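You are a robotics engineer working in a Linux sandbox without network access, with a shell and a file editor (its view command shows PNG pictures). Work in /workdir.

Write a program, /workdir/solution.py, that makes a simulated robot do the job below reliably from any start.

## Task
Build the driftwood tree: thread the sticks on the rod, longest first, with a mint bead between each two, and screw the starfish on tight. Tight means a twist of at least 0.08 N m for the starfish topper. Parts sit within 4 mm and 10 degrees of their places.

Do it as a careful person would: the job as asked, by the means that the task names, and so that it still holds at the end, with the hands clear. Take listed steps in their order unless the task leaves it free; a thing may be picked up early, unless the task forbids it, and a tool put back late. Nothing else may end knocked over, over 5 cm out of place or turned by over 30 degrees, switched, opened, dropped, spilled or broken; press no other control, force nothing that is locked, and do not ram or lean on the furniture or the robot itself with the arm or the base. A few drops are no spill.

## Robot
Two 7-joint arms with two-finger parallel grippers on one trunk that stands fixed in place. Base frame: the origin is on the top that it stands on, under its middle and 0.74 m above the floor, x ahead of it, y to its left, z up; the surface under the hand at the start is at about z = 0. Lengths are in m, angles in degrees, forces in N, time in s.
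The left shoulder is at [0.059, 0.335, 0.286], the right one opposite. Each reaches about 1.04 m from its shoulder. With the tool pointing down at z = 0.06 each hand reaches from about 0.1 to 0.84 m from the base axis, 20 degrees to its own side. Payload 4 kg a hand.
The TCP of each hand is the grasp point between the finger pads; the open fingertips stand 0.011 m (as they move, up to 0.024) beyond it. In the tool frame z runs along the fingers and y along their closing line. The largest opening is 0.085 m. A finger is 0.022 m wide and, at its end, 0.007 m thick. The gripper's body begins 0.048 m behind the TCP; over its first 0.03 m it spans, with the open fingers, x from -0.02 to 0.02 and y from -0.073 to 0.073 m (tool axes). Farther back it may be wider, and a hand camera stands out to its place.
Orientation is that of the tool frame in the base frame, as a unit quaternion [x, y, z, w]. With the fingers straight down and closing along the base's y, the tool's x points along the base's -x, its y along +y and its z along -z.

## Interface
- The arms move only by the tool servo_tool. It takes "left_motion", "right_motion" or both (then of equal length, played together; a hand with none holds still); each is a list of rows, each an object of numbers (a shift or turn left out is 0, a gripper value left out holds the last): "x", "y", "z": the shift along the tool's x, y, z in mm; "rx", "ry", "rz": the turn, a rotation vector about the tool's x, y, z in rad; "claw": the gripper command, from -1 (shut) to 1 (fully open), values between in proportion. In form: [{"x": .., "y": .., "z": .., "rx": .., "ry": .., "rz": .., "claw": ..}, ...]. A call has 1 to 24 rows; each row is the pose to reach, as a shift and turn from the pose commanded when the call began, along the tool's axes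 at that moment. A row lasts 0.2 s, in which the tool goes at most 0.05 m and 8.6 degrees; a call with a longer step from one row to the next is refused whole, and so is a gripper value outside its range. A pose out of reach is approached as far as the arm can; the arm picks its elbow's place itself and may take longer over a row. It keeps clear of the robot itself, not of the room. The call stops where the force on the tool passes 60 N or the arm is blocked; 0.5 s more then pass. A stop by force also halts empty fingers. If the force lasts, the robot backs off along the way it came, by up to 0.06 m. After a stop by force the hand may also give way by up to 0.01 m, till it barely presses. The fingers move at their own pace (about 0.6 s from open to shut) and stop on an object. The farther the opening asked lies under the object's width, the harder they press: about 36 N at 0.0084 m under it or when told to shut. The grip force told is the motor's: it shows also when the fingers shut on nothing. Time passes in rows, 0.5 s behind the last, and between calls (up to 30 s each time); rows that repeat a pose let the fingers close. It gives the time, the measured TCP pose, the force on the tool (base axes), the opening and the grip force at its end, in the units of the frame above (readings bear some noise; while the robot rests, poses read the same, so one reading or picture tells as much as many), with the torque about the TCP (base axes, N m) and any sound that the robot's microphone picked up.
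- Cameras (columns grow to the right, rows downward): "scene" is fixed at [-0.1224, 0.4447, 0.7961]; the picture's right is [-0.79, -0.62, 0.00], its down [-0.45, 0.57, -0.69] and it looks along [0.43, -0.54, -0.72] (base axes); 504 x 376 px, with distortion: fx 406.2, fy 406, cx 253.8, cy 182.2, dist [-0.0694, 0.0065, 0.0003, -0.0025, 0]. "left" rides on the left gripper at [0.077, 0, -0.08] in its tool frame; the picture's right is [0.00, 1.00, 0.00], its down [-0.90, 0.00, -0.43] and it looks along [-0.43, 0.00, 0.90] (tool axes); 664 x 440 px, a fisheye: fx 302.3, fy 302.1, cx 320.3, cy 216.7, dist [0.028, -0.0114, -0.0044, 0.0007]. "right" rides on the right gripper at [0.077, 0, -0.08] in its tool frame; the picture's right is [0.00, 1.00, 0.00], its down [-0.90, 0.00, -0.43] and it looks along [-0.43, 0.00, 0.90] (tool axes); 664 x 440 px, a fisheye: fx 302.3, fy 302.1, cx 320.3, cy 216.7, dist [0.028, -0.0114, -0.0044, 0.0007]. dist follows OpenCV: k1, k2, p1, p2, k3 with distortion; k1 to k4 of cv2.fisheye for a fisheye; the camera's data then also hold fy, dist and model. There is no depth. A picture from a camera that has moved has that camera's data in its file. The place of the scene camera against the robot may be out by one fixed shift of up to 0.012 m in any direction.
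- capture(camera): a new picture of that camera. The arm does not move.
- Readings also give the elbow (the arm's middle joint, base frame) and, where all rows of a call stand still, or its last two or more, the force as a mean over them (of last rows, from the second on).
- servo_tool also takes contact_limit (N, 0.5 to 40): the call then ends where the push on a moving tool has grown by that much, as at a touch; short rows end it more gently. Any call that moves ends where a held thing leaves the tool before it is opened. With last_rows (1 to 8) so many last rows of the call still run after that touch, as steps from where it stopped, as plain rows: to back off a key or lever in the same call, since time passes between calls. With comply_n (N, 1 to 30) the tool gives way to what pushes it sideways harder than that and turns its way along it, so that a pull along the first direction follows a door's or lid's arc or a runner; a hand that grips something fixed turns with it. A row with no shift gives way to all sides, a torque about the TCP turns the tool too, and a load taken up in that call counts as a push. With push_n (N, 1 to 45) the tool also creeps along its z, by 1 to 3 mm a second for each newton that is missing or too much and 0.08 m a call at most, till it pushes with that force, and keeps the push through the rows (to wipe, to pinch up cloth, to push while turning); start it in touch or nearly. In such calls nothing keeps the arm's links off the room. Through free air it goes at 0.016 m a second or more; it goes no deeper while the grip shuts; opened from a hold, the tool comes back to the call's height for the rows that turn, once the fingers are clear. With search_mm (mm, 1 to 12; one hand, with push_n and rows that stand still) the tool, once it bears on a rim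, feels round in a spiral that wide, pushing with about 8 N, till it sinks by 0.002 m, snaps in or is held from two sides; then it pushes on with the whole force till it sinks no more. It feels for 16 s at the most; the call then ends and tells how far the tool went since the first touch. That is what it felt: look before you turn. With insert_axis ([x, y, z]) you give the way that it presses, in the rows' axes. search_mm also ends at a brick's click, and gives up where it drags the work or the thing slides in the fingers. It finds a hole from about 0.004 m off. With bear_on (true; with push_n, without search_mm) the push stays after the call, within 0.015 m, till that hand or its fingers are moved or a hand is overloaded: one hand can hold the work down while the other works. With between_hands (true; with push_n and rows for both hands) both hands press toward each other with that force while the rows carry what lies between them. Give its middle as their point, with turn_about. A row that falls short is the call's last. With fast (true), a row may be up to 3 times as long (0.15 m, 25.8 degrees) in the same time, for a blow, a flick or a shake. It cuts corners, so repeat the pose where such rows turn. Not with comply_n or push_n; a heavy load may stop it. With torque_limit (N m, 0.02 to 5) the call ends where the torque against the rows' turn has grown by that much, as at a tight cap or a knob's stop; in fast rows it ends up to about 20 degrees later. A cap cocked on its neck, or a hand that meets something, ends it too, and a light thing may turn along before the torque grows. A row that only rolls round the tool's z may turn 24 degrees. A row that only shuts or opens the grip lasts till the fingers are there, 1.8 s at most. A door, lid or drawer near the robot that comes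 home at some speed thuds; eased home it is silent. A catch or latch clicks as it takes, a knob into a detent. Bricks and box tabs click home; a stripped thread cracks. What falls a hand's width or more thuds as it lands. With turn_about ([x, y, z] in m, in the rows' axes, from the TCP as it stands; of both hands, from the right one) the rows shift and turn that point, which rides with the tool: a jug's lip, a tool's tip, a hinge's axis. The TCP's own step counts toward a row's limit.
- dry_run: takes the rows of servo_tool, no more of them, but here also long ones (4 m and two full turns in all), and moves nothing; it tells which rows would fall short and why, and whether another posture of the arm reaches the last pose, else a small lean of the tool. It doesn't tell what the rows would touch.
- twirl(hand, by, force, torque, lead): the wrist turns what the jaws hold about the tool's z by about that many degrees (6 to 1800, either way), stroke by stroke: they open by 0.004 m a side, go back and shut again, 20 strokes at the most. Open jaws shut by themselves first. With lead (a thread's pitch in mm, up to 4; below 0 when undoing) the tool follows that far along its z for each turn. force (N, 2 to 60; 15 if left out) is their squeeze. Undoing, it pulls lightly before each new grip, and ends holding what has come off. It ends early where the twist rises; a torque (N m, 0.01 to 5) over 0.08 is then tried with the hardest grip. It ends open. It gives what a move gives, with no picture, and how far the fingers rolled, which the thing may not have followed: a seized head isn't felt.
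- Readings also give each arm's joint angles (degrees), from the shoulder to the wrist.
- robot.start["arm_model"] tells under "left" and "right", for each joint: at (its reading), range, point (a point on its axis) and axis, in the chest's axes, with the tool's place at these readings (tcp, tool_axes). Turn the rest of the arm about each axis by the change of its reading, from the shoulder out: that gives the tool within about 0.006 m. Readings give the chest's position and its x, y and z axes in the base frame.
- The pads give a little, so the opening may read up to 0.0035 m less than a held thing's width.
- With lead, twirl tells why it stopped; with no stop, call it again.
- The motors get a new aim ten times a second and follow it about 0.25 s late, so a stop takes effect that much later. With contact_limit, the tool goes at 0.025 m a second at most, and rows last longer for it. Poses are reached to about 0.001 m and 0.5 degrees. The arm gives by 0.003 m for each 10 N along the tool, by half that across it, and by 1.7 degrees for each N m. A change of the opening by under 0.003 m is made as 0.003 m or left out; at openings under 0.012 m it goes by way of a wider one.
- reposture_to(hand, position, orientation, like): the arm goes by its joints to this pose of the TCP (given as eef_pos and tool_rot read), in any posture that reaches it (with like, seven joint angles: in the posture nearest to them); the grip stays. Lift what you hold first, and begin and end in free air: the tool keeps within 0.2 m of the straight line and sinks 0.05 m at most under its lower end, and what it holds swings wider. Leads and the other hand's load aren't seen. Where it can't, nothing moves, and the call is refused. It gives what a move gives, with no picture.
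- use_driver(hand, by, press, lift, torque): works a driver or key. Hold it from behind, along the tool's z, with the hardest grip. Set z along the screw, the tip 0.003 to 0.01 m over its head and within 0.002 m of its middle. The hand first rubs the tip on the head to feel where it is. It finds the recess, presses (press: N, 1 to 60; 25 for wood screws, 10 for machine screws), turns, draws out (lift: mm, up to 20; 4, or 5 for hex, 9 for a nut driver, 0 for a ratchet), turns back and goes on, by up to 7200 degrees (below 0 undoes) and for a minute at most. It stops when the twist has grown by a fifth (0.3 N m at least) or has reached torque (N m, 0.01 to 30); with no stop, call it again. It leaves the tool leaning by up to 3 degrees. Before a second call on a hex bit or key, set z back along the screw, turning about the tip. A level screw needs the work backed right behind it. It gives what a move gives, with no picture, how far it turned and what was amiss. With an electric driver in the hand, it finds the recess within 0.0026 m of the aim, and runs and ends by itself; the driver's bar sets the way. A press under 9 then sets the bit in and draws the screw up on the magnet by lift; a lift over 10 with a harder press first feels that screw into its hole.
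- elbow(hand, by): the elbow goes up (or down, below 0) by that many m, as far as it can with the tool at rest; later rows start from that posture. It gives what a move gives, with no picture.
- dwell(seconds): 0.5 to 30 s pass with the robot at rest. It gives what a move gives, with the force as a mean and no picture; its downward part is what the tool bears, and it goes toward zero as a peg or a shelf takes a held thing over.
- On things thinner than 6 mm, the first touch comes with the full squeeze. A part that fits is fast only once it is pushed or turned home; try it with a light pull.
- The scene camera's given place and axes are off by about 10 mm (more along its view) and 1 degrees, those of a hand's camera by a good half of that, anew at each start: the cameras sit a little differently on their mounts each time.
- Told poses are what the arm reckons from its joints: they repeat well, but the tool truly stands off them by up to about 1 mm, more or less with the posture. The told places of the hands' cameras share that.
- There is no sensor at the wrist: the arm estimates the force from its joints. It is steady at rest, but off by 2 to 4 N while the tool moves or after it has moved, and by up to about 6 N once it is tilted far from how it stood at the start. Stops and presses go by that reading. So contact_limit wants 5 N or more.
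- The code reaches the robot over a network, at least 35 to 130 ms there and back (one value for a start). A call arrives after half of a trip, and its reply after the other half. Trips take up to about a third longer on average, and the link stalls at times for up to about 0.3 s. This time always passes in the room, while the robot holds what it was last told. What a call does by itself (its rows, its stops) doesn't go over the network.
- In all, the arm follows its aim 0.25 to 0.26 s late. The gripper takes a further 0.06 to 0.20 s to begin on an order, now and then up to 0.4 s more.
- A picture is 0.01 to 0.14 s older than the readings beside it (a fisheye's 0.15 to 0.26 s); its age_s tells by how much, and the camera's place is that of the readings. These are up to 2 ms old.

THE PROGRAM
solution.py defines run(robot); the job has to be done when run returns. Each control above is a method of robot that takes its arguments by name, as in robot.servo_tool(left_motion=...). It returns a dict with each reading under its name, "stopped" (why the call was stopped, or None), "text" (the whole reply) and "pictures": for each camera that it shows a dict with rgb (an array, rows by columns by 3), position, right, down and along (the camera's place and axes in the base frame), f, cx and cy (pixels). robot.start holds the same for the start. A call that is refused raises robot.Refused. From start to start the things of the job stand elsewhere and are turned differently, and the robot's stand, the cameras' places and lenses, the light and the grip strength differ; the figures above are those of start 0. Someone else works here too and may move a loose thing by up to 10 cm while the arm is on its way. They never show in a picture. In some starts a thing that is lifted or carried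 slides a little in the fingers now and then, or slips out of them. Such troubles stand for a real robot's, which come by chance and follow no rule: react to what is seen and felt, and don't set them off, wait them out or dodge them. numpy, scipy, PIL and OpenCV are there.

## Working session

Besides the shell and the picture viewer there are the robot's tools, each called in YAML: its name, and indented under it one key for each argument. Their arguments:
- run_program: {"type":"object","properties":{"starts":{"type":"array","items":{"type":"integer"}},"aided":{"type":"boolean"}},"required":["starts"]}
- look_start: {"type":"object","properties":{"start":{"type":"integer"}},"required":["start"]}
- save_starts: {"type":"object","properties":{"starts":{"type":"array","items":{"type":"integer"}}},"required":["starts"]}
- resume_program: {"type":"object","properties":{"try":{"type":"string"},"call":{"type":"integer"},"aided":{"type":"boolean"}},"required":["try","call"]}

Start 0 reads:
time: 0.0
left_eef_pos: [0.4301, 0.1622, 0.3103]
left_tool_rot: [0.0, 1.0, 0.001, 0.0]
left_wrist_force: [0.0, 0.0, 0.0]
left_torque: [0.0, 0.0, 0.0]
left_width: 0.0853
left_gripper_force: 0.0
left_joint angles: [-11.1, 20.4, -49.7, 88.5, 15.8, 78.4, 139.9]
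left_elbow: [0.198, 0.365, 0.6819]
right_eef_pos: [0.4641, -0.2821, 0.3295]
right_tool_rot: [0.0, 1.0, 0.0, 0.001]
right_wrist_force: [0.0, 0.0, 0.0]
right_torque: [0.0, 0.0, 0.0]
right_width: 0.0853
right_gripper_force: 0.0
right_joint angles: [-40.7, 33.0, -80.6, 85.3, 32.6, 88.8, 141.1]
right_elbow: [0.2231, -0.484, 0.642]
chest position: [-0.0, -0.0001, 0.2857]
chest axes: [[1.0, 0.0004, 0.0], [-0.0004, 1.0, 0.0], [0.0, 0.0, 1.0]]
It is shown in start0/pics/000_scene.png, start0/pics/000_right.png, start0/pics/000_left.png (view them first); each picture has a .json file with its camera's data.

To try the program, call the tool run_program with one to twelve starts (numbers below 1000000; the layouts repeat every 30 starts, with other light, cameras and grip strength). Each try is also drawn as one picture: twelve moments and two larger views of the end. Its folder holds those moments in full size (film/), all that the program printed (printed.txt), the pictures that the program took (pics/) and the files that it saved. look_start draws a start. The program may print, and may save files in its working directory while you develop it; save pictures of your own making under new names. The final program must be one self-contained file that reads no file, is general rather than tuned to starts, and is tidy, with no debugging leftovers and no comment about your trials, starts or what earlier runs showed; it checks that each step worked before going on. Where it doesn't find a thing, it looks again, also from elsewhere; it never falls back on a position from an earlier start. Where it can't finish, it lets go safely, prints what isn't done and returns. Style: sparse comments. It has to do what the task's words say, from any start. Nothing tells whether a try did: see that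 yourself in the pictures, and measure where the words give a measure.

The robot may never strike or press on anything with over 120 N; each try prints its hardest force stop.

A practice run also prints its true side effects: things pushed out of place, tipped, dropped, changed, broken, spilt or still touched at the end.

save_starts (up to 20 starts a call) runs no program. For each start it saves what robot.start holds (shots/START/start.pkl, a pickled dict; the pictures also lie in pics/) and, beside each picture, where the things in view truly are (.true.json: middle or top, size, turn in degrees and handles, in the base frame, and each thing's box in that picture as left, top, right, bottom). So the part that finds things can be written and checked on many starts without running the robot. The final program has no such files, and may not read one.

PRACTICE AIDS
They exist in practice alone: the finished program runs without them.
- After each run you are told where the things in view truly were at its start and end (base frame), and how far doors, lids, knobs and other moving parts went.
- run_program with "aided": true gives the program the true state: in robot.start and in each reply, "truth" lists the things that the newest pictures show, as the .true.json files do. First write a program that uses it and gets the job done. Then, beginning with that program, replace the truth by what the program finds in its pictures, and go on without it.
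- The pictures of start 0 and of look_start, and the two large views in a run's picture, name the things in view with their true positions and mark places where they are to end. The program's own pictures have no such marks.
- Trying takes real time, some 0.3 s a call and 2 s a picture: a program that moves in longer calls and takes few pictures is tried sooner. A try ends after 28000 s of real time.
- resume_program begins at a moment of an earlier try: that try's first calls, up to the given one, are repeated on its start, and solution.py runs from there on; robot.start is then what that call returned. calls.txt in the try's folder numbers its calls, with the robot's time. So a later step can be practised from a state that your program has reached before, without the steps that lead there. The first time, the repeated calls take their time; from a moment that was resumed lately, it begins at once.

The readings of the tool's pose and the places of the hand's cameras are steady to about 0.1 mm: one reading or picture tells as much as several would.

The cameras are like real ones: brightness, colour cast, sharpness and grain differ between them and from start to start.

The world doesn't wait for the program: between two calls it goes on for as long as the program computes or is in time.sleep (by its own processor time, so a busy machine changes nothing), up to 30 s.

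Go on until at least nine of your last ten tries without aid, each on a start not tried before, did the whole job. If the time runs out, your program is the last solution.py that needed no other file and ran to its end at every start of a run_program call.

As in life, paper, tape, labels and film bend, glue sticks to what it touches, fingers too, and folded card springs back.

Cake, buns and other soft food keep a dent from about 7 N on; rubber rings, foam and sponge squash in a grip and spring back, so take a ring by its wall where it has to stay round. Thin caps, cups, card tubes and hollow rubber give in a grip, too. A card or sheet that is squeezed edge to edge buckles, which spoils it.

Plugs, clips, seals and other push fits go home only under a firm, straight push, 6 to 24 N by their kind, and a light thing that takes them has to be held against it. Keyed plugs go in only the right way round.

```bash
cd /workdir; ls -laR . | head -50; cat start0/pics/*.json; nproc; free -g; python3 -c "import cv2, numpy, scipy; print(cv2.__version__, numpy.__version__, scipy.__version__)"
```

```text
.:
total 16
drwxr-xr-x  4 agent agent 4096 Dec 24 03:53 .
drwxr-xr-x 22 root  root  4096 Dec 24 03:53 ..
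drwxr-xr-x  2 agent agent 4096 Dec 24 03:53 pics
drwxr-xr-x  3 agent agent 4096 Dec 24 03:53 start0

./pics:
total 8
drwxr-xr-x 2 agent agent 4096 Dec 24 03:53 .
drwxr-xr-x 4 agent agent 4096 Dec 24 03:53 ..

./start0:
total 12
drwxr-xr-x 3 agent agent 4096 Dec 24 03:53 .
drwxr-xr-x 4 agent agent 4096 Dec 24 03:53 ..
drwxr-xr-x 2 agent agent 4096 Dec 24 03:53 pics

./start0/pics:
total 1184
drwxr-xr-x 2 agent agent   4096 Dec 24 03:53 .
drwxr-xr-x 3 agent agent   4096 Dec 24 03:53 ..
-rw-r--r-- 1 agent agent    271 Jan  1  1970 000_left.json
-rw-r--r-- 1 agent agent 386277 Jan  1  1970 000_left.png
-rw-r--r-- 1 agent agent    272 Jan  1  1970 000_right.json
-rw-r--r-- 1 agent agent 463943 Jan  1  1970 000_right.png
-rw-r--r-- 1 agent agent    278 Jan  1  1970 000_scene.json
-rw-r--r-- 1 agent agent 332379 Jan  1  1970 000_scene.png
{"position": [0.3529, 0.1616, 0.3905], "right": [-0.0014, 1.0, 0.0013], "down": [0.9031, 0.0006, 0.4294], "along": [0.4294, 0.0018, -0.9031], "f": 302.3, "cx": 320.3, "cy": 216.7, "fy": 302.1, "dist": [0.028, -0.0114, -0.0044, 0.0007], "model": "fisheye", "age_s": 0.171}{"position": [0.3874, -0.2827, 0.4091], "right": [-0.0008, 1.0, 0.0011], "down": [0.9029, 0.0003, 0.4299], "along": [0.4299, 0.0013, -0.9029], "f": 302.3, "cx": 320.3, "cy": 216.7, "fy": 302.1, "dist": [0.028, -0.0114, -0.0044, 0.0007], "model": "fisheye", "age_s": 0.184}{"position": [-0.1224, 0.4447, 0.7961], "right": [-0.787, -0.6169, 0.0], "down": [-0.4456, 0.5684, -0.6917], "along": [0.4267, -0.5444, -0.7222], "f": 406.2, "cx": 253.8, "cy": 182.2, "fy": 406.0, "dist": [-0.0694, 0.0065, 0.0003, -0.0025, 0], "model": "radial", "age_s": 0.043}2
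               total        used        free      shared  buff/cache   available
Mem:               3           0           3           0           0           3
Swap:              0           0           0
4.12.0 2.3.5 1.16.1
```

View /workdir/start0/pics/000_scene.png

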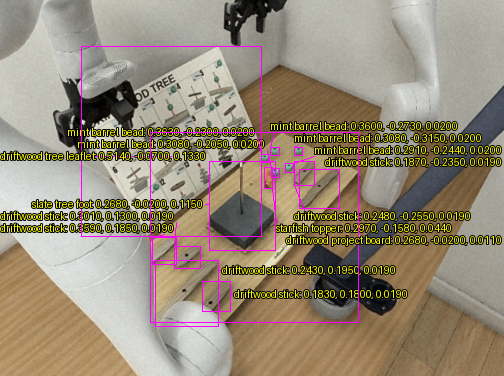

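View /workdir/start0/pics/000_right.png

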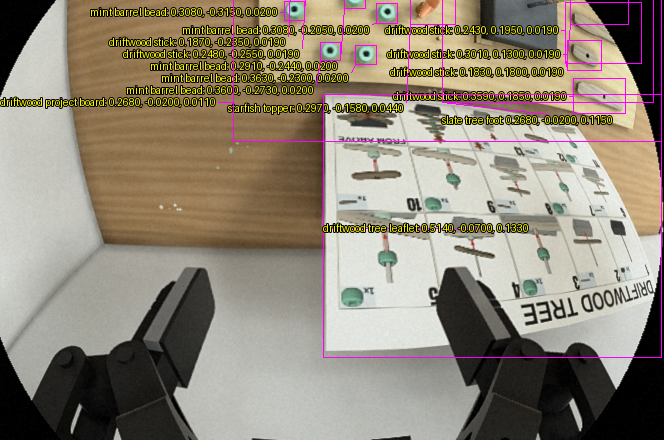

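View /workdir/start0/pics/000_left.png

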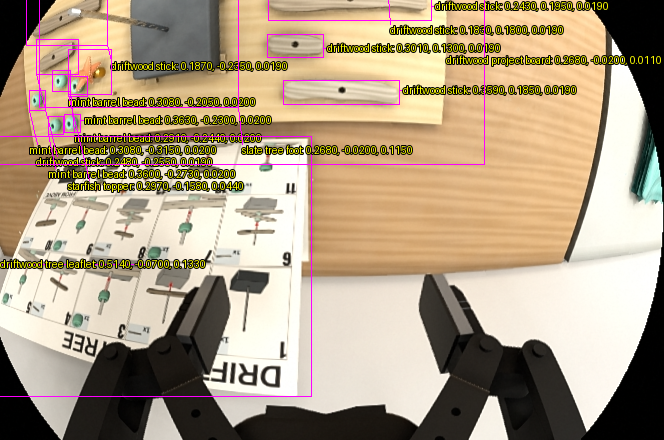

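save_starts:
  starts: [0,1,2,3,4,5,6,7,8,9,10,11,12,13,14,15,16,17,18,19]

```text
shots/0: start.pkl, pics/000_scene.true.json, pics/000_right.true.json, pics/000_left.true.json
shots/1: start.pkl, pics/000_scene.true.json, pics/000_right.true.json, pics/000_left.true.json
shots/2: start.pkl, pics/000_scene.true.json, pics/000_right.true.json, pics/000_left.true.json
shots/3: start.pkl, pics/000_scene.true.json, pics/000_right.true.json, pics/000_left.true.json
shots/4: start.pkl, pics/000_scene.true.json, pics/000_right.true.json, pics/000_left.true.json
shots/5: start.pkl, pics/000_scene.true.json, pics/000_right.true.json, pics/000_left.true.json
shots/6: start.pkl, pics/000_scene.true.json, pics/000_right.true.json, pics/000_left.true.json
shots/7: start.pkl, pics/000_scene.true.json, pics/000_right.true.json, pics/000_left.true.json
shots/8: start.pkl, pics/000_scene.true.json, pics/000_right.true.json, pics/000_left.true.json
shots/9: start.pkl, pics/000_scene.true.json, pics/000_right.true.json, pics/000_left.true.json
shots/10: start.pkl, pics/000_scene.true.json, pics/000_right.true.json, pics/000_left.true.json
shots/11: start.pkl, pics/000_scene.true.json, pics/000_right.true.json, pics/000_left.true.json
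shots/12: start.pkl, pics/000_scene.true.json, pics/000_right.true.json, pics/000_left.true.json
shots/13: start.pkl, pics/000_scene.true.json, pics/000_right.true.json, pics/000_left.true.json
shots/14: start.pkl, pics/000_scene.true.json, pics/000_right.true.json, pics/000_left.true.json
shots/15: start.pkl, pics/000_scene.true.json, pics/000_right.true.json, pics/000_left.true.json
shots/16: start.pkl, pics/000_scene.true.json, pics/000_right.true.json, pics/000_left.true.json
shots/17: start.pkl, pics/000_scene.true.json, pics/000_right.true.json, pics/000_left.true.json
shots/18: start.pkl, pics/000_scene.true.json, pics/000_right.true.json, pics/000_left.true.json
shots/19: start.pkl, pics/000_scene.true.json, pics/000_right.true.json, pics/000_left.true.json
```

save_starts:
  starts: [20,21,22,23,24,25,26,27,28,29]

```text
shots/20: start.pkl, pics/000_scene.true.json, pics/000_right.true.json, pics/000_left.true.json
shots/21: start.pkl, pics/000_scene.true.json, pics/000_right.true.json, pics/000_left.true.json
shots/22: start.pkl, pics/000_scene.true.json, pics/000_right.true.json, pics/000_left.true.json
shots/23: start.pkl, pics/000_scene.true.json, pics/000_right.true.json, pics/000_left.true.json
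shots/24: start.pkl, pics/000_scene.true.json, pics/000_right.true.json, pics/000_left.true.json
shots/25: start.pkl, pics/000_scene.true.json, pics/000_right.true.json, pics/000_left.true.json
shots/26: start.pkl, pics/000_scene.true.json, pics/000_right.true.json, pics/000_left.true.json
shots/27: start.pkl, pics/000_scene.true.json, pics/000_right.true.json, pics/000_left.true.json
shots/28: start.pkl, pics/000_scene.true.json, pics/000_right.true.json, pics/000_left.true.json
shots/29: start.pkl, pics/000_scene.true.json, pics/000_right.true.json, pics/000_left.true.json
```

```bash
cd /workdir; ls shots/0 shots/0/pics; cat shots/0/pics/000_scene.true.json; echo; python3 -c "
import pickle
d=pickle.load(open('shots/0/start.pkl','rb'))
for k,v in d.items():
    if k!='pictures': print(k, repr(v))
print({k:{a:(b if a!='rgb' else b.shape) for a,b in v.items()} for k,v in d['pictures'].items()})
"
```

```text
shots/0:
pics
start.pkl

shots/0/pics:
000_left.json
000_left.png
000_left.true.json
000_right.json
000_right.png
000_right.true.json
000_scene.json
000_scene.png
000_scene.true.json
{"time_s": 0.0, "things": [{"name": "driftwood stick", "centre": [0.243, 0.195, 0.019], "size": [0.19, 0.024, 0.013], "yaw": -88.0, "tilt": 0, "foot_top_z": [0.012, 0.025], "box": [155, 260, 218, 326]}, {"name": "mint barrel bead", "centre": [0.308, -0.205, 0.02], "size": [0.023, 0.022, 0.016], "yaw": -90.0, "tilt": 0, "foot_top_z": [0.012, 0.028], "box": [271, 168, 279, 177]}, {"name": "driftwood stick", "centre": [0.187, -0.235, 0.019], "size": [0.165, 0.027, 0.013], "yaw": -92.0, "tilt": 0, "foot_top_z": [0.012, 0.025], "box": [299, 169, 339, 208]}, {"name": "mint barrel bead", "centre": [0.291, -0.244, 0.02], "size": [0.023, 0.022, 0.016], "yaw": 6.0, "tilt": 0, "foot_top_z": [0.012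, 0.028], "box": [285, 163, 293, 172]}, {"name": "driftwood stick", "centre": [0.359, 0.185, 0.019], "size": [0.14, 0.026, 0.013], "yaw": -93.0, "tilt": 0, "foot_top_z": [0.012, 0.025], "box": [152, 237, 176, 264]}, {"name": "mint barrel bead", "centre": [0.308, -0.315, 0.02], "size": [0.023, 0.022, 0.016], "yaw": -90.0, "tilt": 0, "foot_top_z": [0.012, 0.028], "box": [294, 147, 302, 155]}, {"name": "driftwood stick", "centre": [0.183, 0.18, 0.019], "size": [0.115, 0.025, 0.013], "yaw": -87.0, "tilt": 0, "foot_top_z": [0.012, 0.025], "box": [202, 281, 230, 311]}, {"name": "mint barrel bead", "centre": [0.363, -0.23, 0.02], "size": [0.023, 0.022, 0.016], "yaw": -90.0, "tilt": 0, "foot_top_z": [0.012, 0.028], "box": [261, 154, 268, 162]}, {"name": "driftwood stick", "centre": [0.248, -0.255, 0.019], "size": [0.09, 0.025, 0.013], "yaw": -86.0, "tilt": 0, "foot_top_z": [0.012, 0.025], "box": [294, 161, 314, 185]}, {"name": "mint barrel bead", "centre": [0.36, -0.273, 0.02], "size": [0.023, 0.022, 0.016], "yaw": 84.0, "tilt": 0, "foot_top_z": [0.012, 0.028], "box": [270, 147, 279, 155]}, {"name": "driftwood stick", "centre": [0.301, 0.13, 0.019], "size": [0.065, 0.024, 0.013], "yaw": -93.0, "tilt": 0, "foot_top_z": [0.012, 0.025], "box": [174, 246, 200, 268]}, {"name": "starfish topper", "centre": [0.297, -0.158, 0.044], "size": [0.054, 0.016, 0.064], "yaw": -36.0, "tilt": 0, "foot_top_z": [0.012, 0.076], "box": [264, 167, 272, 188]}, {"name": "driftwood tree leaflet", "centre": [0.514, -0.07, 0.133], "size": [0.42, 0.193, 0.265], "yaw": -91.0, "tilt": 0, "foot_top_z": [0.0, 0.265], "box": [81, 46, 261, 236]}, {"name": "slate tree foot", "centre": [0.268, -0.02, 0.115], "size": [0.11, 0.11, 0.206], "yaw": -90.0, "tilt": 0, "foot_top_z": [0.012, 0.218], "box": [209, 161, 275,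 250]}, {"name": "driftwood project board", "centre": [0.268, -0.02, 0.011], "size": [0.68, 0.26, 0.021], "yaw": -90.0, "tilt": 0, "foot_top_z": [0.0, 0.021], "box": [150, 132, 358, 322]}]}
stopped None
text 'time: 0.0\nleft_eef_pos: [0.4301, 0.1622, 0.3103]\nleft_tool_rot: [0.0, 1.0, 0.001, 0.0]\nleft_wrist_force: [0.0, 0.0, 0.0]\nleft_torque: [0.0, 0.0, 0.0]\nleft_width: 0.0853\nleft_gripper_force: 0.0\nleft_joint angles: [-11.1, 20.4, -49.7, 88.5, 15.8, 78.4, 139.9]\nleft_elbow: [0.198, 0.365, 0.6819]\nright_eef_pos: [0.4641, -0.2821, 0.3295]\nright_tool_rot: [0.0, 1.0, 0.0, 0.001]\nright_wrist_force: [0.0, 0.0, 0.0]\nright_torque: [0.0, 0.0, 0.0]\nright_width: 0.0853\nright_gripper_force: 0.0\nright_joint angles: [-40.7, 33.0, -80.6, 85.3, 32.6, 88.8, 141.1]\nright_elbow: [0.2231, -0.484, 0.642]\nchest position: [-0.0, -0.0001, 0.2857]\nchest axes: [[1.0, 0.0004, 0.0], [-0.0004, 1.0, 0.0], [0.0, 0.0, 1.0]]'
time 0.0
left_eef_pos [0.4301, 0.1622, 0.3103]
left_tool_rot [0.0, 1.0, 0.001, 0.0]
left_wrist_force [0.0, 0.0, 0.0]
left_torque [0.0, 0.0, 0.0]
left_width 0.0853
left_gripper_force 0.0
left_joint angles [-11.1, 20.4, -49.7, 88.5, 15.8, 78.4, 139.9]
left_elbow [0.198, 0.365, 0.6819]
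right_eef_pos [0.4641, -0.2821, 0.3295]
right_tool_rot [0.0, 1.0, 0.0, 0.001]
right_wrist_force [0.0, 0.0, 0.0]
right_torque [0.0, 0.0, 0.0]
right_width 0.0853
right_gripper_force 0.0
right_joint angles [-40.7, 33.0, -80.6, 85.3, 32.6, 88.8, 141.1]
right_elbow [0.2231, -0.484, 0.642]
chest position [-0.0, -0.0001, 0.2857]
chest axes [[1.0, 0.0004, 0.0], [-0.0004, 1.0, 0.0], [0.0, 0.0, 1.0]]
arm_model {'left': {'at': [-11.08, 20.45, -49.68, 88.55, 15.83, 78.36, 139.95], 'range': [[-175.0, 175.0], [-126.0, 126.0], [-175.0, 175.0], [2.0, 145.0], [-175.0, 175.0], [-117.0, 117.0], [-175.0, 175.0]], 'point': [[0.06, 0.33, -0.1283], [0.059, 0.3353, 0.0], [0.1299, 0.3557, 0.1972], [0.1983, 0.3649, 0.396], [0.351, 0.2287, 0.3555], [0.4303, 0.1618, 0.3341], [0.4302, 0.1619, 0.1666]], 'axis': [[0.0, 0.0, -1.0], [-0.1922, 0.9814, 0.0], [0.3428, 0.0671, 0.937], [0.5767, 0.7723, -0.2664], [0.75, -0.6298, -0.2022], [0.6432, 0.7657, 0.0009], [0.0002, 0.0009, -1.0]], 'slides': [False, False, False, False, False, False, False], 'tcp': [0.4303, 0.162, 0.0246], 'tool_axes': [[-1.0, -0.0004, -0.0002], [-0.0004, 1.0, 0.0009], [0.0002, 0.0009, -1.0]]}, 'right': {'at': [-40.71, 33.02, -80.62, 85.32, 32.55, 88.79, 141.12], 'range': [[-175.0, 175.0], [-126.0, 126.0], [-175.0, 175.0], [2.0, 145.0], [-175.0, 175.0], [-117.0, 117.0], [-175.0, 175.0]], 'point': [[0.06, -0.33, -0.1283], [0.0565, -0.3341, 0.0], [0.1392, -0.4137, 0.1764], [0.2228, -0.4842, 0.3563], [0.3817, -0.3492, 0.3555], [0.4641, -0.2826, 0.3534], [0.4641, -0.2824, 0.1859]], 'axis': [[0.0, 0.0, 1.0], [0.6522, 0.7581, 0.0], [-0.4131, 0.3554, -0.8385], [-0.5208, 0.6631, 0.5377], [-0.7783, -0.6276, 0.0201], [-0.6277, 0.7784, -0.0004], [-0.001, -0.0003, 1.0]], 'slides': [False, False, False, False, False, False, False], 'tcp': [0.4643,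 -0.2823, 0.0439], 'tool_axes': [[-1.0, -0.0001, -0.001], [-0.0001, 1.0, 0.0003], [0.001, 0.0003, -1.0]]}}
{'scene': {'position': array([-0.1224,  0.4447,  0.7961]), 'right': array([-0.787 , -0.6169,  0.    ]), 'down': array([-0.4456,  0.5684, -0.6917]), 'along': array([ 0.4267, -0.5444, -0.7222]), 'f': 406.2, 'cx': 253.8, 'cy': 182.2, 'fy': 406.0, 'dist': array([-0.0694,  0.0065,  0.0003, -0.0025,  0.    ]), 'model': 'radial', 'age_s': 0.043, 'rgb': (376, 504, 3)}, 'right': {'position': array([ 0.3874, -0.2827,  0.4091]), 'right': array([-8.0e-04,  1.0e+00,  1.1e-03]), 'down': array([9.029e-01, 3.000e-04, 4.299e-01]), 'along': array([ 0.4299,  0.0013, -0.9029]), 'f': 302.3, 'cx': 320.3, 'cy': 216.7, 'fy': 302.1, 'dist': array([ 0.028 , -0.0114, -0.0044,  0.0007]), 'model': 'fisheye', 'age_s': 0.184, 'rgb': (440, 664, 3)}, 'left': {'position': array([0.3529, 0.1616, 0.3905]), 'right': array([-0.0014,  1.    ,  0.0013]), 'down': array([9.031e-01, 6.000e-04, 4.294e-01]), 'along': array([ 0.4294,  0.0018, -0.9031]), 'f': 302.3, 'cx': 320.3, 'cy': 216.7, 'fy': 302.1, 'dist': array([ 0.028 , -0.0114, -0.0044,  0.0007]), 'model': 'fisheye', 'age_s': 0.171, 'rgb': (440, 664, 3)}}
```

```bash
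cd /workdir; python3 -c "
import json,pickle
for s in range(30):
    d=pickle.load(open(f'shots/{s}/start.pkl','rb'))
    T={}
    for c in ['scene','left','right']:
        for t in json.load(open(f'shots/{s}/pics/000_{c}.true.json'))['things']:
            T[(t['name'],tuple(t['centre']))]=t
    print('---',s, d['left_eef_pos'], d['right_eef_pos'], d['pictures']['scene']['position'], d['chest position'], d['pictures']['left']['f'], d['pictures']['left']['rgb'].shape)
    for t in sorted(T.values(),key=lambda t:(t['name'],-t['size'][0])):
        if s<6 or ('bead' not in t['name'] and 'stick' not in t['name']): print('  ',t['name'][-12:],t['centre'],t['size'],t['yaw'],t['tilt'],t['foot_top_z'])
" | head -230
```

```text
--- 0 [0.4301, 0.1622, 0.3103] [0.4641, -0.2821, 0.3295] [-0.1224  0.4447  0.7961] [-0.0, -0.0001, 0.2857] 302.3 (440, 664, 3)
   roject board [0.268, -0.02, 0.011] [0.68, 0.26, 0.021] -90.0 0 [0.0, 0.021]
   ftwood stick [0.243, 0.195, 0.019] [0.19, 0.024, 0.013] -88.0 0 [0.012, 0.025]
   ftwood stick [0.187, -0.235, 0.019] [0.165, 0.027, 0.013] -92.0 0 [0.012, 0.025]
   ftwood stick [0.359, 0.185, 0.019] [0.14, 0.026, 0.013] -93.0 0 [0.012, 0.025]
   ftwood stick [0.183, 0.18, 0.019] [0.115, 0.025, 0.013] -87.0 0 [0.012, 0.025]
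   ftwood stick [0.248, -0.255, 0.019] [0.09, 0.025, 0.013] -86.0 0 [0.012, 0.025]
   ftwood stick [0.301, 0.13, 0.019] [0.065, 0.024, 0.013] -93.0 0 [0.012, 0.025]
   tree leaflet [0.514, -0.07, 0.133] [0.42, 0.193, 0.265] -91.0 0 [0.0, 0.265]
    barrel bead [0.308, -0.205, 0.02] [0.023, 0.022, 0.016] -90.0 0 [0.012, 0.028]
    barrel bead [0.291, -0.244, 0.02] [0.023, 0.022, 0.016] 6.0 0 [0.012, 0.028]
    barrel bead [0.308, -0.315, 0.02] [0.023, 0.022, 0.016] -90.0 0 [0.012, 0.028]
    barrel bead [0.363, -0.23, 0.02] [0.023, 0.022, 0.016] -90.0 0 [0.012, 0.028]
    barrel bead [0.36, -0.273, 0.02] [0.023, 0.022, 0.016] 84.0 0 [0.012, 0.028]
   te tree foot [0.268, -0.02, 0.115] [0.11, 0.11, 0.206] -90.0 0 [0.012, 0.218]
   rfish topper [0.297, -0.158, 0.044] [0.054, 0.016, 0.064] -36.0 0 [0.012, 0.076]
--- 1 [0.4054, 0.2167, 0.2837] [0.4394, -0.1356, 0.3308] [ 0.0418 -0.0679  0.9861] [0.0001, -0.0, 0.2857] 302.3 (440, 664, 3)
   roject board [0.268, 0.03, 0.011] [0.68, 0.26, 0.021] -90.0 0 [0.0, 0.021]
   ftwood stick [0.243, 0.245, 0.019] [0.19, 0.024, 0.013] -88.0 0 [0.012, 0.025]
   ftwood stick [0.187, -0.185, 0.019] [0.165, 0.027, 0.013] -92.0 0 [0.012, 0.025]
   ftwood stick [0.359, 0.235, 0.019] [0.14, 0.026, 0.013] -93.0 0 [0.012, 0.025]
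   ftwood stick [0.183, 0.23, 0.019] [0.115, 0.025, 0.013] -87.0 0 [0.012, 0.025]
   ftwood stick [0.248, -0.205, 0.019] [0.09, 0.025, 0.013] -86.0 0 [0.012, 0.025]
   ftwood stick [0.301, 0.18, 0.019] [0.065, 0.024, 0.013] -93.0 0 [0.012, 0.025]
   tree leaflet [0.536, 0.041, 0.133] [0.42, 0.193, 0.265] -90.0 0 [0.0, 0.265]
    barrel bead [0.308, -0.155, 0.02] [0.023, 0.022, 0.016] -90.0 0 [0.012, 0.028]
    barrel bead [0.308, -0.21, 0.02] [0.023, 0.022, 0.016] -90.0 0 [0.012, 0.028]
    barrel bead [0.308, -0.265, 0.02] [0.023, 0.022, 0.016] -90.0 0 [0.012, 0.028]
    barrel bead [0.376, -0.167, 0.02] [0.023, 0.022, 0.016] -179.0 0 [0.012, 0.028]
    barrel bead [0.363, -0.24, 0.02] [0.023, 0.022, 0.016] -90.0 0 [0.012, 0.028]
   te tree foot [0.268, 0.03, 0.115] [0.11, 0.11, 0.206] -90.0 0 [0.012, 0.218]
   rfish topper [0.382, 0.032, 0.044] [0.054, 0.016, 0.064] -72.0 0 [0.012, 0.076]
--- 2 [0.4682, 0.2773, 0.337] [0.4515, -0.0829, 0.2947] [-0.0669 -0.312   0.864 ] [0.0, -0.0002, 0.2859] 302.3 (440, 664, 3)
   roject board [0.268, 0.08, 0.011] [0.68, 0.26, 0.021] -90.0 0 [0.0, 0.021]
   ftwood stick [0.243, 0.295, 0.019] [0.19, 0.024, 0.013] -88.0 0 [0.012, 0.025]
   ftwood stick [0.187, -0.135, 0.019] [0.165, 0.027, 0.013] -92.0 0 [0.012, 0.025]
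   ftwood stick [0.368, 0.261, 0.019] [0.14, 0.026, 0.013] 72.0 0 [0.012, 0.025]
   ftwood stick [0.183, 0.28, 0.019] [0.115, 0.025, 0.013] -87.0 0 [0.012, 0.025]
   ftwood stick [0.249, -0.164, 0.019] [0.09, 0.025, 0.013] -86.0 0 [0.012, 0.025]
   ftwood stick [0.301, 0.23, 0.019] [0.065, 0.024, 0.013] -93.0 0 [0.012, 0.025]
   tree leaflet [0.528, 0.08, 0.133] [0.42, 0.193, 0.265] -90.0 0 [0.0, 0.265]
    barrel bead [0.308, -0.105, 0.02] [0.023, 0.022, 0.016] -90.0 0 [0.012, 0.028]
    barrel bead [0.3, -0.172, 0.02] [0.023, 0.022, 0.016] -142.0 0 [0.012, 0.028]
    barrel bead [0.308, -0.215, 0.02] [0.023, 0.022, 0.016] -90.0 0 [0.012, 0.028]
    barrel bead [0.353, -0.123, 0.02] [0.023, 0.022, 0.016] 102.0 0 [0.012, 0.028]
    barrel bead [0.369, -0.204, 0.02] [0.023, 0.022, 0.016] 31.0 0 [0.012, 0.028]
   te tree foot [0.268, 0.08, 0.115] [0.11, 0.11, 0.206] -90.0 0 [0.012, 0.218]
   rfish topper [0.408, 0.054, 0.032] [0.054, 0.016, 0.064] 87.0 0 [0.0, 0.064]
--- 3 [0.4412, 0.1294, 0.2971] [0.4074, -0.2127, 0.3497] [-0.2489  0.4297  0.6792] [0.0, -0.0002, 0.2857] 302.3 (440, 664, 3)
   roject board [0.318, -0.02, 0.011] [0.68, 0.26, 0.021] -90.0 0 [0.0, 0.021]
   ftwood stick [0.293, 0.195, 0.019] [0.19, 0.024, 0.013] -88.0 0 [0.012, 0.025]
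   ftwood stick [0.237, -0.235, 0.019] [0.165, 0.027, 0.013] -92.0 0 [0.012, 0.025]
   ftwood stick [0.409, 0.185, 0.019] [0.14, 0.026, 0.013] -93.0 0 [0.012, 0.025]
   ftwood stick [0.233, 0.18, 0.019] [0.115, 0.025, 0.013] -87.0 0 [0.012, 0.025]
   ftwood stick [0.298, -0.255, 0.019] [0.09, 0.025, 0.013] -86.0 0 [0.012, 0.025]
   ftwood stick [0.351, 0.13, 0.019] [0.065, 0.024, 0.013] -93.0 0 [0.012, 0.025]
   tree leaflet [0.574, -0.038, 0.133] [0.42, 0.193, 0.265] -90.0 0 [0.0, 0.265]
    barrel bead [0.358, -0.205, 0.02] [0.023, 0.022, 0.016] -90.0 0 [0.012, 0.028]
    barrel bead [0.358, -0.26, 0.02] [0.023, 0.022, 0.016] -90.0 0 [0.012, 0.028]
    barrel bead [0.371, -0.332, 0.02] [0.023, 0.022, 0.016] 2.0 0 [0.012, 0.028]
    barrel bead [0.413, -0.23, 0.02] [0.023, 0.022, 0.016] -90.0 0 [0.012, 0.028]
    barrel bead [0.401, -0.289, 0.02] [0.023, 0.022, 0.016] -169.0 0 [0.012, 0.028]
   te tree foot [0.318, -0.02, 0.115] [0.11, 0.11, 0.206] -90.0 0 [0.012, 0.218]
   rfish topper [0.43, -0.117, 0.044] [0.054, 0.016, 0.064] 176.0 0 [0.012, 0.076]
--- 4 [0.4947, 0.2257, 0.3118] [0.4139, -0.2009, 0.3333] [-0.0724 -0.3341  0.8423] [-0.0, 0.0, 0.2858] 302.3 (440, 664, 3)
   roject board [0.268, 0.03, 0.011] [0.68, 0.26, 0.021] -90.0 0 [0.0, 0.021]
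   ftwood stick [0.243, 0.245, 0.019] [0.19, 0.024, 0.013] -88.0 0 [0.012, 0.025]
   ftwood stick [0.187, -0.185, 0.019] [0.165, 0.027, 0.013] -92.0 0 [0.012, 0.025]
   ftwood stick [0.359, 0.235, 0.019] [0.14, 0.026, 0.013] -93.0 0 [0.012, 0.025]
   ftwood stick [0.183, 0.23, 0.019] [0.115, 0.025, 0.013] -87.0 0 [0.012, 0.025]
   ftwood stick [0.248, -0.205, 0.019] [0.09, 0.025, 0.013] -86.0 0 [0.012, 0.025]
   ftwood stick [0.301, 0.18, 0.019] [0.065, 0.024, 0.013] -93.0 0 [0.012, 0.025]
   tree leaflet [0.532, 0.046, 0.133] [0.42, 0.193, 0.265] -90.0 0 [0.0, 0.265]
    barrel bead [0.308, -0.155, 0.02] [0.023, 0.022, 0.016] -90.0 0 [0.012, 0.028]
    barrel bead [0.312, -0.22, 0.02] [0.023, 0.022, 0.016] -146.0 0 [0.012, 0.028]
    barrel bead [0.308, -0.265, 0.02] [0.023, 0.022, 0.016] -90.0 0 [0.012, 0.028]
    barrel bead [0.379, -0.186, 0.02] [0.023, 0.022, 0.016] -177.0 0 [0.012, 0.028]
    barrel bead [0.363, -0.24, 0.02] [0.023, 0.022, 0.016] -90.0 0 [0.012, 0.028]
   te tree foot [0.268, 0.03, 0.115] [0.11, 0.11, 0.206] -90.0 0 [0.012, 0.218]
   rfish topper [0.381, -0.11, 0.044] [0.054, 0.016, 0.064] 15.0 0 [0.012, 0.076]
--- 5 [0.4739, 0.2664, 0.3224] [0.4308, -0.1606, 0.3491] [-0.0915  0.0496  0.9452] [0.0001, -0.0001, 0.2857] 302.3 (440, 664, 3)
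   roject board [0.268, 0.03, 0.011] [0.68, 0.26, 0.021] -90.0 0 [0.0, 0.021]
   ftwood stick [0.243, 0.245, 0.019] [0.19, 0.024, 0.013] -88.0 0 [0.012, 0.025]
   ftwood stick [0.187, -0.185, 0.019] [0.165, 0.027, 0.013] -92.0 0 [0.012, 0.025]
   ftwood stick [0.359, 0.235, 0.019] [0.14, 0.026, 0.013] -93.0 0 [0.012, 0.025]
   ftwood stick [0.183, 0.23, 0.019] [0.115, 0.025, 0.013] -87.0 0 [0.012, 0.025]
   ftwood stick [0.248, -0.205, 0.019] [0.09, 0.025, 0.013] -86.0 0 [0.012, 0.025]
   ftwood stick [0.301, 0.18, 0.019] [0.065, 0.024, 0.013] -93.0 0 [0.012, 0.025]
   tree leaflet [0.522, 0.022, 0.133] [0.42, 0.193, 0.265] -88.0 0 [0.0, 0.265]
    barrel bead [0.308, -0.155, 0.02] [0.023, 0.022, 0.016] -90.0 0 [0.012, 0.028]
    barrel bead [0.308, -0.21, 0.02] [0.023, 0.022, 0.016] -90.0 0 [0.012, 0.028]
    barrel bead [0.308, -0.265, 0.02] [0.023, 0.022, 0.016] -90.0 0 [0.012, 0.028]
    barrel bead [0.363, -0.18, 0.02] [0.023, 0.022, 0.016] -90.0 0 [0.012, 0.028]
    barrel bead [0.363, -0.24, 0.02] [0.023, 0.022, 0.016] -90.0 0 [0.012, 0.028]
   te tree foot [0.268, 0.03, 0.115] [0.11, 0.11, 0.206] -90.0 0 [0.012, 0.218]
   rfish topper [0.319, -0.062, 0.044] [0.054, 0.016, 0.064] 3.0 0 [0.012, 0.076]
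--- 6 [0.33, 0.182, 0.3734] [0.4272, -0.1696, 0.315] [-0.1595 -0.3589  0.8166] [-0.0001, 0.0001, 0.2859] 302.3 (440, 664, 3)
   roject board [0.268, 0.03, 0.011] [0.68, 0.26, 0.021] -90.0 0 [0.0, 0.021]
   tree leaflet [0.523, 0.046, 0.133] [0.42, 0.193, 0.265] -88.0 0 [0.0, 0.265]
   te tree foot [0.268, 0.03, 0.115] [0.11, 0.11, 0.206] -90.0 0 [0.012, 0.218]
   rfish topper [0.365, 0.029, 0.044] [0.054, 0.016, 0.064] 173.0 0 [0.012, 0.076]
--- 7 [0.4235, 0.1793, 0.3283] [0.4244, -0.1772, 0.3079] [-0.0078 -0.0264  0.9819] [-0.0001, -0.0001, 0.2856] 302.3 (440, 664, 3)
   roject board [0.268, 0.03, 0.011] [0.68, 0.26, 0.021] -90.0 0 [0.0, 0.021]
   tree leaflet [0.526, 0.044, 0.133] [0.42, 0.193, 0.265] -87.0 0 [0.0, 0.265]
   te tree foot [0.268, 0.03, 0.115] [0.11, 0.11, 0.206] -90.0 0 [0.012, 0.218]
   rfish topper [0.36, -0.089, 0.044] [0.054, 0.016, 0.064] -36.0 0 [0.012, 0.076]
--- 8 [0.4097, 0.2081, 0.3495] [0.4204, -0.1863, 0.3732] [ 0.0702 -0.0454  1.0142] [-0.0, 0.0001, 0.2858] 302.3 (440, 664, 3)
   roject board [0.318, 0.03, 0.011] [0.68, 0.26, 0.021] -90.0 0 [0.0, 0.021]
   tree leaflet [0.576, 0.047, 0.133] [0.42, 0.193, 0.265] -90.0 0 [0.0, 0.265]
   te tree foot [0.318, 0.03, 0.115] [0.11, 0.11, 0.206] -90.0 0 [0.012, 0.218]
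   rfish topper [0.434, 0.091, 0.044] [0.054, 0.016, 0.064] 33.0 0 [0.012, 0.076]
--- 9 [0.3679, 0.0792, 0.34] [0.4574, -0.2939, 0.3277] [-0.0353 -0.2487  0.9578] [-0.0, -0.0, 0.2859] 302.3 (440, 664, 3)
   roject board [0.268, -0.02, 0.011] [0.68, 0.26, 0.021] -90.0 0 [0.0, 0.021]
   tree leaflet [0.513, -0.036, 0.133] [0.42, 0.193, 0.265] -91.0 0 [0.0, 0.265]
   te tree foot [0.268, -0.02, 0.115] [0.11, 0.11, 0.206] -90.0 0 [0.012, 0.218]
   rfish topper [0.351, -0.069, 0.044] [0.054, 0.016, 0.064] -94.0 0 [0.012, 0.076]
--- 10 [0.4226, 0.1814, 0.2914] [0.4089, -0.2102, 0.3609] [-0.0681 -0.1203  0.9645] [0.0, -0.0, 0.286] 302.3 (440, 664, 3)
   roject board [0.268, 0.03, 0.011] [0.68, 0.26, 0.021] -90.0 0 [0.0, 0.021]
   tree leaflet [0.517, 0.065, 0.133] [0.42, 0.193, 0.265] -90.0 0 [0.0, 0.265]
   te tree foot [0.268, 0.03, 0.115] [0.11, 0.11, 0.206] -90.0 0 [0.012, 0.218]
   rfish topper [0.346, -0.048, 0.044] [0.054, 0.016, 0.064] 5.0 0 [0.012, 0.076]
--- 11 [0.5429, 0.0238, 0.3178] [0.4986, -0.3881, 0.3257] [-0.2939  0.4233  0.6384] [-0.0001, -0.0001, 0.2859] 302.3 (440, 664, 3)
   roject board [0.268, -0.07, 0.011] [0.68, 0.26, 0.021] -90.0 0 [0.0, 0.021]
   tree leaflet [0.516, -0.097, 0.133] [0.42, 0.193, 0.265] -90.0 0 [0.0, 0.265]
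   te tree foot [0.268, -0.07, 0.115] [0.11, 0.11, 0.206] -90.0 0 [0.012, 0.218]
   rfish topper [0.365, -0.087, 0.044] [0.054, 0.016, 0.064] 97.0 0 [0.012, 0.076]
--- 12 [0.3651, 0.0908, 0.3659] [0.3729, -0.2683, 0.3456] [ 0.0657 -0.0497  0.9847] [-0.0001, -0.0002, 0.2858] 302.3 (440, 664, 3)
   roject board [0.368, -0.07, 0.011] [0.68, 0.26, 0.021] -90.0 0 [0.0, 0.021]
   tree leaflet [0.623, -0.033, 0.133] [0.42, 0.193, 0.265] -92.0 0 [0.0, 0.265]
   te tree foot [0.368, -0.07, 0.115] [0.11, 0.11, 0.206] -90.0 0 [0.012, 0.218]
   rfish topper [0.46, -0.183, 0.044] [0.054, 0.016, 0.064] -3.0 0 [0.012, 0.076]
--- 13 [0.3592, 0.1095, 0.3545] [0.4078, -0.2119, 0.354] [-0.2921  0.436   0.6544] [-0.0, -0.0001, 0.2859] 302.3 (440, 664, 3)
   roject board [0.268, -0.02, 0.011] [0.68, 0.26, 0.021] -90.0 0 [0.0, 0.021]
   tree leaflet [0.514, -0.051, 0.133] [0.42, 0.193, 0.265] -90.0 0 [0.0, 0.265]
   te tree foot [0.268, -0.02, 0.115] [0.11, 0.11, 0.206] -90.0 0 [0.012, 0.218]
   rfish topper [0.332, -0.163, 0.044] [0.054, 0.016, 0.064] -22.0 0 [0.012, 0.076]
--- 14 [0.4252, 0.1751, 0.3495] [0.4912, -0.2332, 0.3084] [0.1265 0.6926 0.6357] [0.0001, -0.0001, 0.2859] 302.3 (440, 664, 3)
   roject board [0.368, 0.03, 0.011] [0.68, 0.26, 0.021] -90.0 0 [0.0, 0.021]
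   tree leaflet [0.63, 0.041, 0.133] [0.42, 0.193, 0.265] -92.0 0 [0.0, 0.265]
   te tree foot [0.368, 0.03, 0.115] [0.11, 0.11, 0.206] -90.0 0 [0.012, 0.218]
   rfish topper [0.496, -0.09, 0.044] [0.054, 0.016, 0.064] 73.0 0 [0.012, 0.076]
--- 15 [0.4283, 0.1666, 0.2687] [0.4367, -0.1425, 0.2826] [-0.1876 -0.3212  0.8335] [-0.0002, -0.0, 0.2858] 302.3 (440, 664, 3)
   roject board [0.268, 0.03, 0.011] [0.68, 0.26, 0.021] -90.0 0 [0.0, 0.021]
   tree leaflet [0.526, 0.03, 0.133] [0.42, 0.193, 0.265] -91.0 0 [0.0, 0.265]
   te tree foot [0.268, 0.03, 0.115] [0.11, 0.11, 0.206] -90.0 0 [0.012, 0.218]
   rfish topper [0.382, -0.125, 0.044] [0.054, 0.016, 0.064] -81.0 0 [0.012, 0.076]
--- 16 [0.3956, 0.2343, 0.3395] [0.5363, -0.0909, 0.2798] [-0.2058  0.0035  1.2489] [-0.0002, -0.0, 0.2858] 302.3 (440, 664, 3)
   roject board [0.268, 0.08, 0.011] [0.68, 0.26, 0.021] -90.0 0 [0.0, 0.021]
   tree leaflet [0.522, 0.036, 0.133] [0.42, 0.193, 0.265] -91.0 0 [0.0, 0.265]
   te tree foot [0.268, 0.08, 0.115] [0.11, 0.11, 0.206] -90.0 0 [0.012, 0.218]
   rfish topper [0.376, 0.118, 0.044] [0.054, 0.016, 0.064] -134.0 0 [0.012, 0.076]
--- 17 [0.4299, 0.164, 0.3701] [0.4409, -0.1297, 0.3349] [-0.1964 -0.3541  0.7808] [0.0002, 0.0001, 0.2858] 302.3 (440, 664, 3)
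   roject board [0.318, 0.03, 0.011] [0.68, 0.26, 0.021] -90.0 0 [0.0, 0.021]
   tree leaflet [0.575, -0.025, 0.133] [0.42, 0.193, 0.265] -92.0 0 [0.0, 0.265]
   te tree foot [0.318, 0.03, 0.115] [0.11, 0.11, 0.206] -90.0 0 [0.012, 0.218]
   rfish topper [0.416, 0.017, 0.044] [0.054, 0.016, 0.064] -108.0 0 [0.012, 0.076]
--- 18 [0.4262, 0.1729, 0.3001] [0.439, -0.1396, 0.3238] [-0.0054 -0.2001  0.9382] [0.0001, 0.0001, 0.2858] 302.3 (440, 664, 3)
   roject board [0.268, 0.03, 0.011] [0.68, 0.26, 0.021] -90.0 0 [0.0, 0.021]
   tree leaflet [0.528, 0.03, 0.133] [0.42, 0.193, 0.265] -90.0 0 [0.0, 0.265]
   te tree foot [0.268, 0.03, 0.115] [0.11, 0.11, 0.206] -90.0 0 [0.012, 0.218]
   rfish topper [0.427, 0.076, 0.027] [0.054, 0.016, 0.064] -100.0 55 [-0.004, 0.059]
--- 19 [0.4543, 0.0714, 0.3738] [0.3526, -0.2944, 0.3533] [-0.2447  0.4605  0.6082] [0.0, 0.0001, 0.2858] 302.3 (440, 664, 3)
   roject board [0.268, -0.07, 0.011] [0.68, 0.26, 0.021] -90.0 0 [0.0, 0.021]
   tree leaflet [0.52, -0.059, 0.133] [0.42, 0.193, 0.265] -91.0 0 [0.0, 0.265]
   te tree foot [0.268, -0.07, 0.115] [0.11, 0.11, 0.206] -90.0 0 [0.012, 0.218]
   rfish topper [0.365, -0.227, 0.044] [0.054, 0.016, 0.064] -161.0 0 [0.012, 0.076]
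--- 20 [0.5018, 0.2092, 0.2832] [0.4355, -0.1475, 0.2799] [ 0.0396 -0.0949  0.9675] [-0.0001, 0.0, 0.2858] 302.3 (440, 664, 3)
   roject board [0.318, 0.03, 0.011] [0.68, 0.26, 0.021] -90.0 0 [0.0, 0.021]
   tree leaflet [0.583, 0.026, 0.133] [0.42, 0.193, 0.265] -90.0 0 [0.0, 0.265]
   te tree foot [0.318, 0.03, 0.115] [0.11, 0.11, 0.206] -90.0 0 [0.012, 0.218]
   rfish topper [0.48, -0.122, 0.025] [0.054, 0.016, 0.064] 79.0 53 [-0.007, 0.058]
--- 21 [0.4309, 0.1615, 0.2943] [0.4228, -0.183, 0.3542] [ 0.0252 -0.0553  0.9845] [-0.0002, 0.0001, 0.2857] 302.3 (440, 664, 3)
   roject board [0.268, 0.03, 0.011] [0.68, 0.26, 0.021] -90.0 0 [0.0, 0.021]
   tree leaflet [0.517, 0.057, 0.133] [0.42, 0.193, 0.265] -89.0 0 [0.0, 0.265]
   te tree foot [0.268, 0.03, 0.115] [0.11, 0.11, 0.206] -90.0 0 [0.012, 0.218]
   rfish topper [0.29, -0.085, 0.044] [0.054, 0.016, 0.064] 105.0 0 [0.012, 0.076]
--- 22 [0.3911, 0.243, 0.3606] [0.4474, -0.1049, 0.2651] [ 0.0266 -0.1202  0.9562] [0.0, -0.0003, 0.2857] 302.3 (440, 664, 3)
   roject board [0.318, 0.08, 0.011] [0.68, 0.26, 0.021] -90.0 0 [0.0, 0.021]
   tree leaflet [0.561, 0.112, 0.133] [0.42, 0.193, 0.265] -90.0 0 [0.0, 0.265]
   te tree foot [0.318, 0.08, 0.115] [0.11, 0.11, 0.206] -90.0 0 [0.012, 0.218]
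   rfish topper [0.412, -0.009, 0.044] [0.054, 0.016, 0.064] -106.0 0 [0.012, 0.076]
--- 23 [0.3834, 0.2546, 0.3675] [0.4521, -0.0836, 0.3087] [-0.2027 -0.3568  0.7425] [-0.0, 0.0003, 0.2859] 302.3 (440, 664, 3)
   roject board [0.268, 0.08, 0.011] [0.68, 0.26, 0.021] -90.0 0 [0.0, 0.021]
   tree leaflet [0.531, 0.11, 0.133] [0.42, 0.193, 0.265] -91.0 0 [0.0, 0.265]
   te tree foot [0.268, 0.08, 0.115] [0.11, 0.11, 0.206] -90.0 0 [0.012, 0.218]
   rfish topper [0.391, 0.038, 0.044] [0.054, 0.016, 0.064] -116.0 0 [0.012, 0.076]
--- 24 [0.3689, 0.0732, 0.3294] [0.4545, -0.2988, 0.3411] [0.0793 0.6291 0.6572] [-0.0001, 0.0001, 0.2857] 302.3 (440, 664, 3)
   roject board [0.318, -0.02, 0.011] [0.68, 0.26, 0.021] -90.0 0 [0.0, 0.021]
   tree leaflet [0.585, -0.037, 0.133] [0.42, 0.193, 0.265] -90.0 0 [0.0, 0.265]
   te tree foot [0.318, -0.02, 0.115] [0.11, 0.11, 0.206] -90.0 0 [0.012, 0.218]
   rfish topper [0.413, -0.083, 0.044] [0.054, 0.016, 0.064] -142.0 0 [0.012, 0.076]
--- 25 [0.4221, 0.182, 0.3541] [0.4917, -0.2313, 0.2721] [-0.1693 -0.4645  0.7374] [-0.0001, 0.0, 0.2857] 302.3 (440, 664, 3)
   roject board [0.268, 0.03, 0.011] [0.68, 0.26, 0.021] -90.0 0 [0.0, 0.021]
   tree leaflet [0.529, 0.002, 0.133] [0.42, 0.193, 0.265] -90.0 0 [0.0, 0.265]
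   te tree foot [0.268, 0.03, 0.115] [0.11, 0.11, 0.206] -90.0 0 [0.012, 0.218]
   rfish topper [0.369, -0.044, 0.044] [0.054, 0.016, 0.064] 89.0 0 [0.012, 0.076]
--- 26 [0.5024, 0.2078, 0.2989] [0.4154, -0.1974, 0.3235] [ 0.0337 -0.0081  0.9708] [0.0, 0.0, 0.2858] 302.3 (440, 664, 3)
   roject board [0.318, 0.03, 0.011] [0.68, 0.26, 0.021] -90.0 0 [0.0, 0.021]
   tree leaflet [0.581, 0.088, 0.133] [0.42, 0.193, 0.265] -89.0 0 [0.0, 0.265]
   te tree foot [0.318, 0.03, 0.115] [0.11, 0.11, 0.206] -90.0 0 [0.012, 0.218]
   rfish topper [0.424, -0.011, 0.044] [0.054, 0.016, 0.064] 29.0 0 [0.012, 0.076]
--- 27 [0.4772, 0.3825, 0.3178] [0.3753, -0.0261, 0.3405] [-0.0113 -0.0106  0.9385] [-0.0001, 0.0001, 0.2859] 302.3 (440, 664, 3)
   roject board [0.368, 0.13, 0.011] [0.68, 0.26, 0.021] -90.0 0 [0.0, 0.021]
   tree leaflet [0.625, 0.15, 0.133] [0.42, 0.193, 0.265] -88.0 0 [0.0, 0.265]
   te tree foot [0.368, 0.13, 0.115] [0.11, 0.11, 0.206] -90.0 0 [0.012, 0.218]
   rfish topper [0.377, 0.013, 0.044] [0.054, 0.016, 0.064] 79.0 0 [0.012, 0.076]
--- 28 [0.3989, 0.2277, 0.3375] [0.49, -0.2369, 0.3078] [-0.2016 -0.3771  0.7851] [-0.0001, 0.0001, 0.2858] 302.3 (440, 664, 3)
   roject board [0.268, 0.03, 0.011] [0.68, 0.26, 0.021] -90.0 0 [0.0, 0.021]
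   tree leaflet [0.518, 0.003, 0.133] [0.42, 0.193, 0.265] -88.0 0 [0.0, 0.265]
   te tree foot [0.268, 0.03, 0.115] [0.11, 0.11, 0.206] -90.0 0 [0.012, 0.218]
   rfish topper [0.283, -0.08, 0.044] [0.054, 0.016, 0.064] 176.0 0 [0.012, 0.076]
--- 29 [0.3923, 0.2399, 0.3652] [0.3683, -0.0777, 0.3568] [-0.1253 -0.3028  0.8417] [0.0, 0.0001, 0.2859] 302.3 (440, 664, 3)
   roject board [0.268, 0.08, 0.011] [0.68, 0.26, 0.021] -90.0 0 [0.0, 0.021]
   tree leaflet [0.528, 0.08, 0.133] [0.42, 0.193, 0.265] -90.0 0 [0.0, 0.265]
   te tree foot [0.268, 0.08, 0.115] [0.11, 0.11, 0.206] -90.0 0 [0.012, 0.218]
   rfish topper [0.392, -0.049, 0.044] [0.054, 0.016, 0.064] -104.0 0 [0.012, 0.076]
```

```bash
cd /workdir; mkdir -p view; python3 -c "
from PIL import Image
im=Image.new('RGB',(504*4,376*3))
for s in range(12):
    im.paste(Image.open(f'shots/{s}/pics/000_scene.png'),(504*(s%4),376*(s//4)))
im.save('view/a.png')
"
```

```text
(no output)
```

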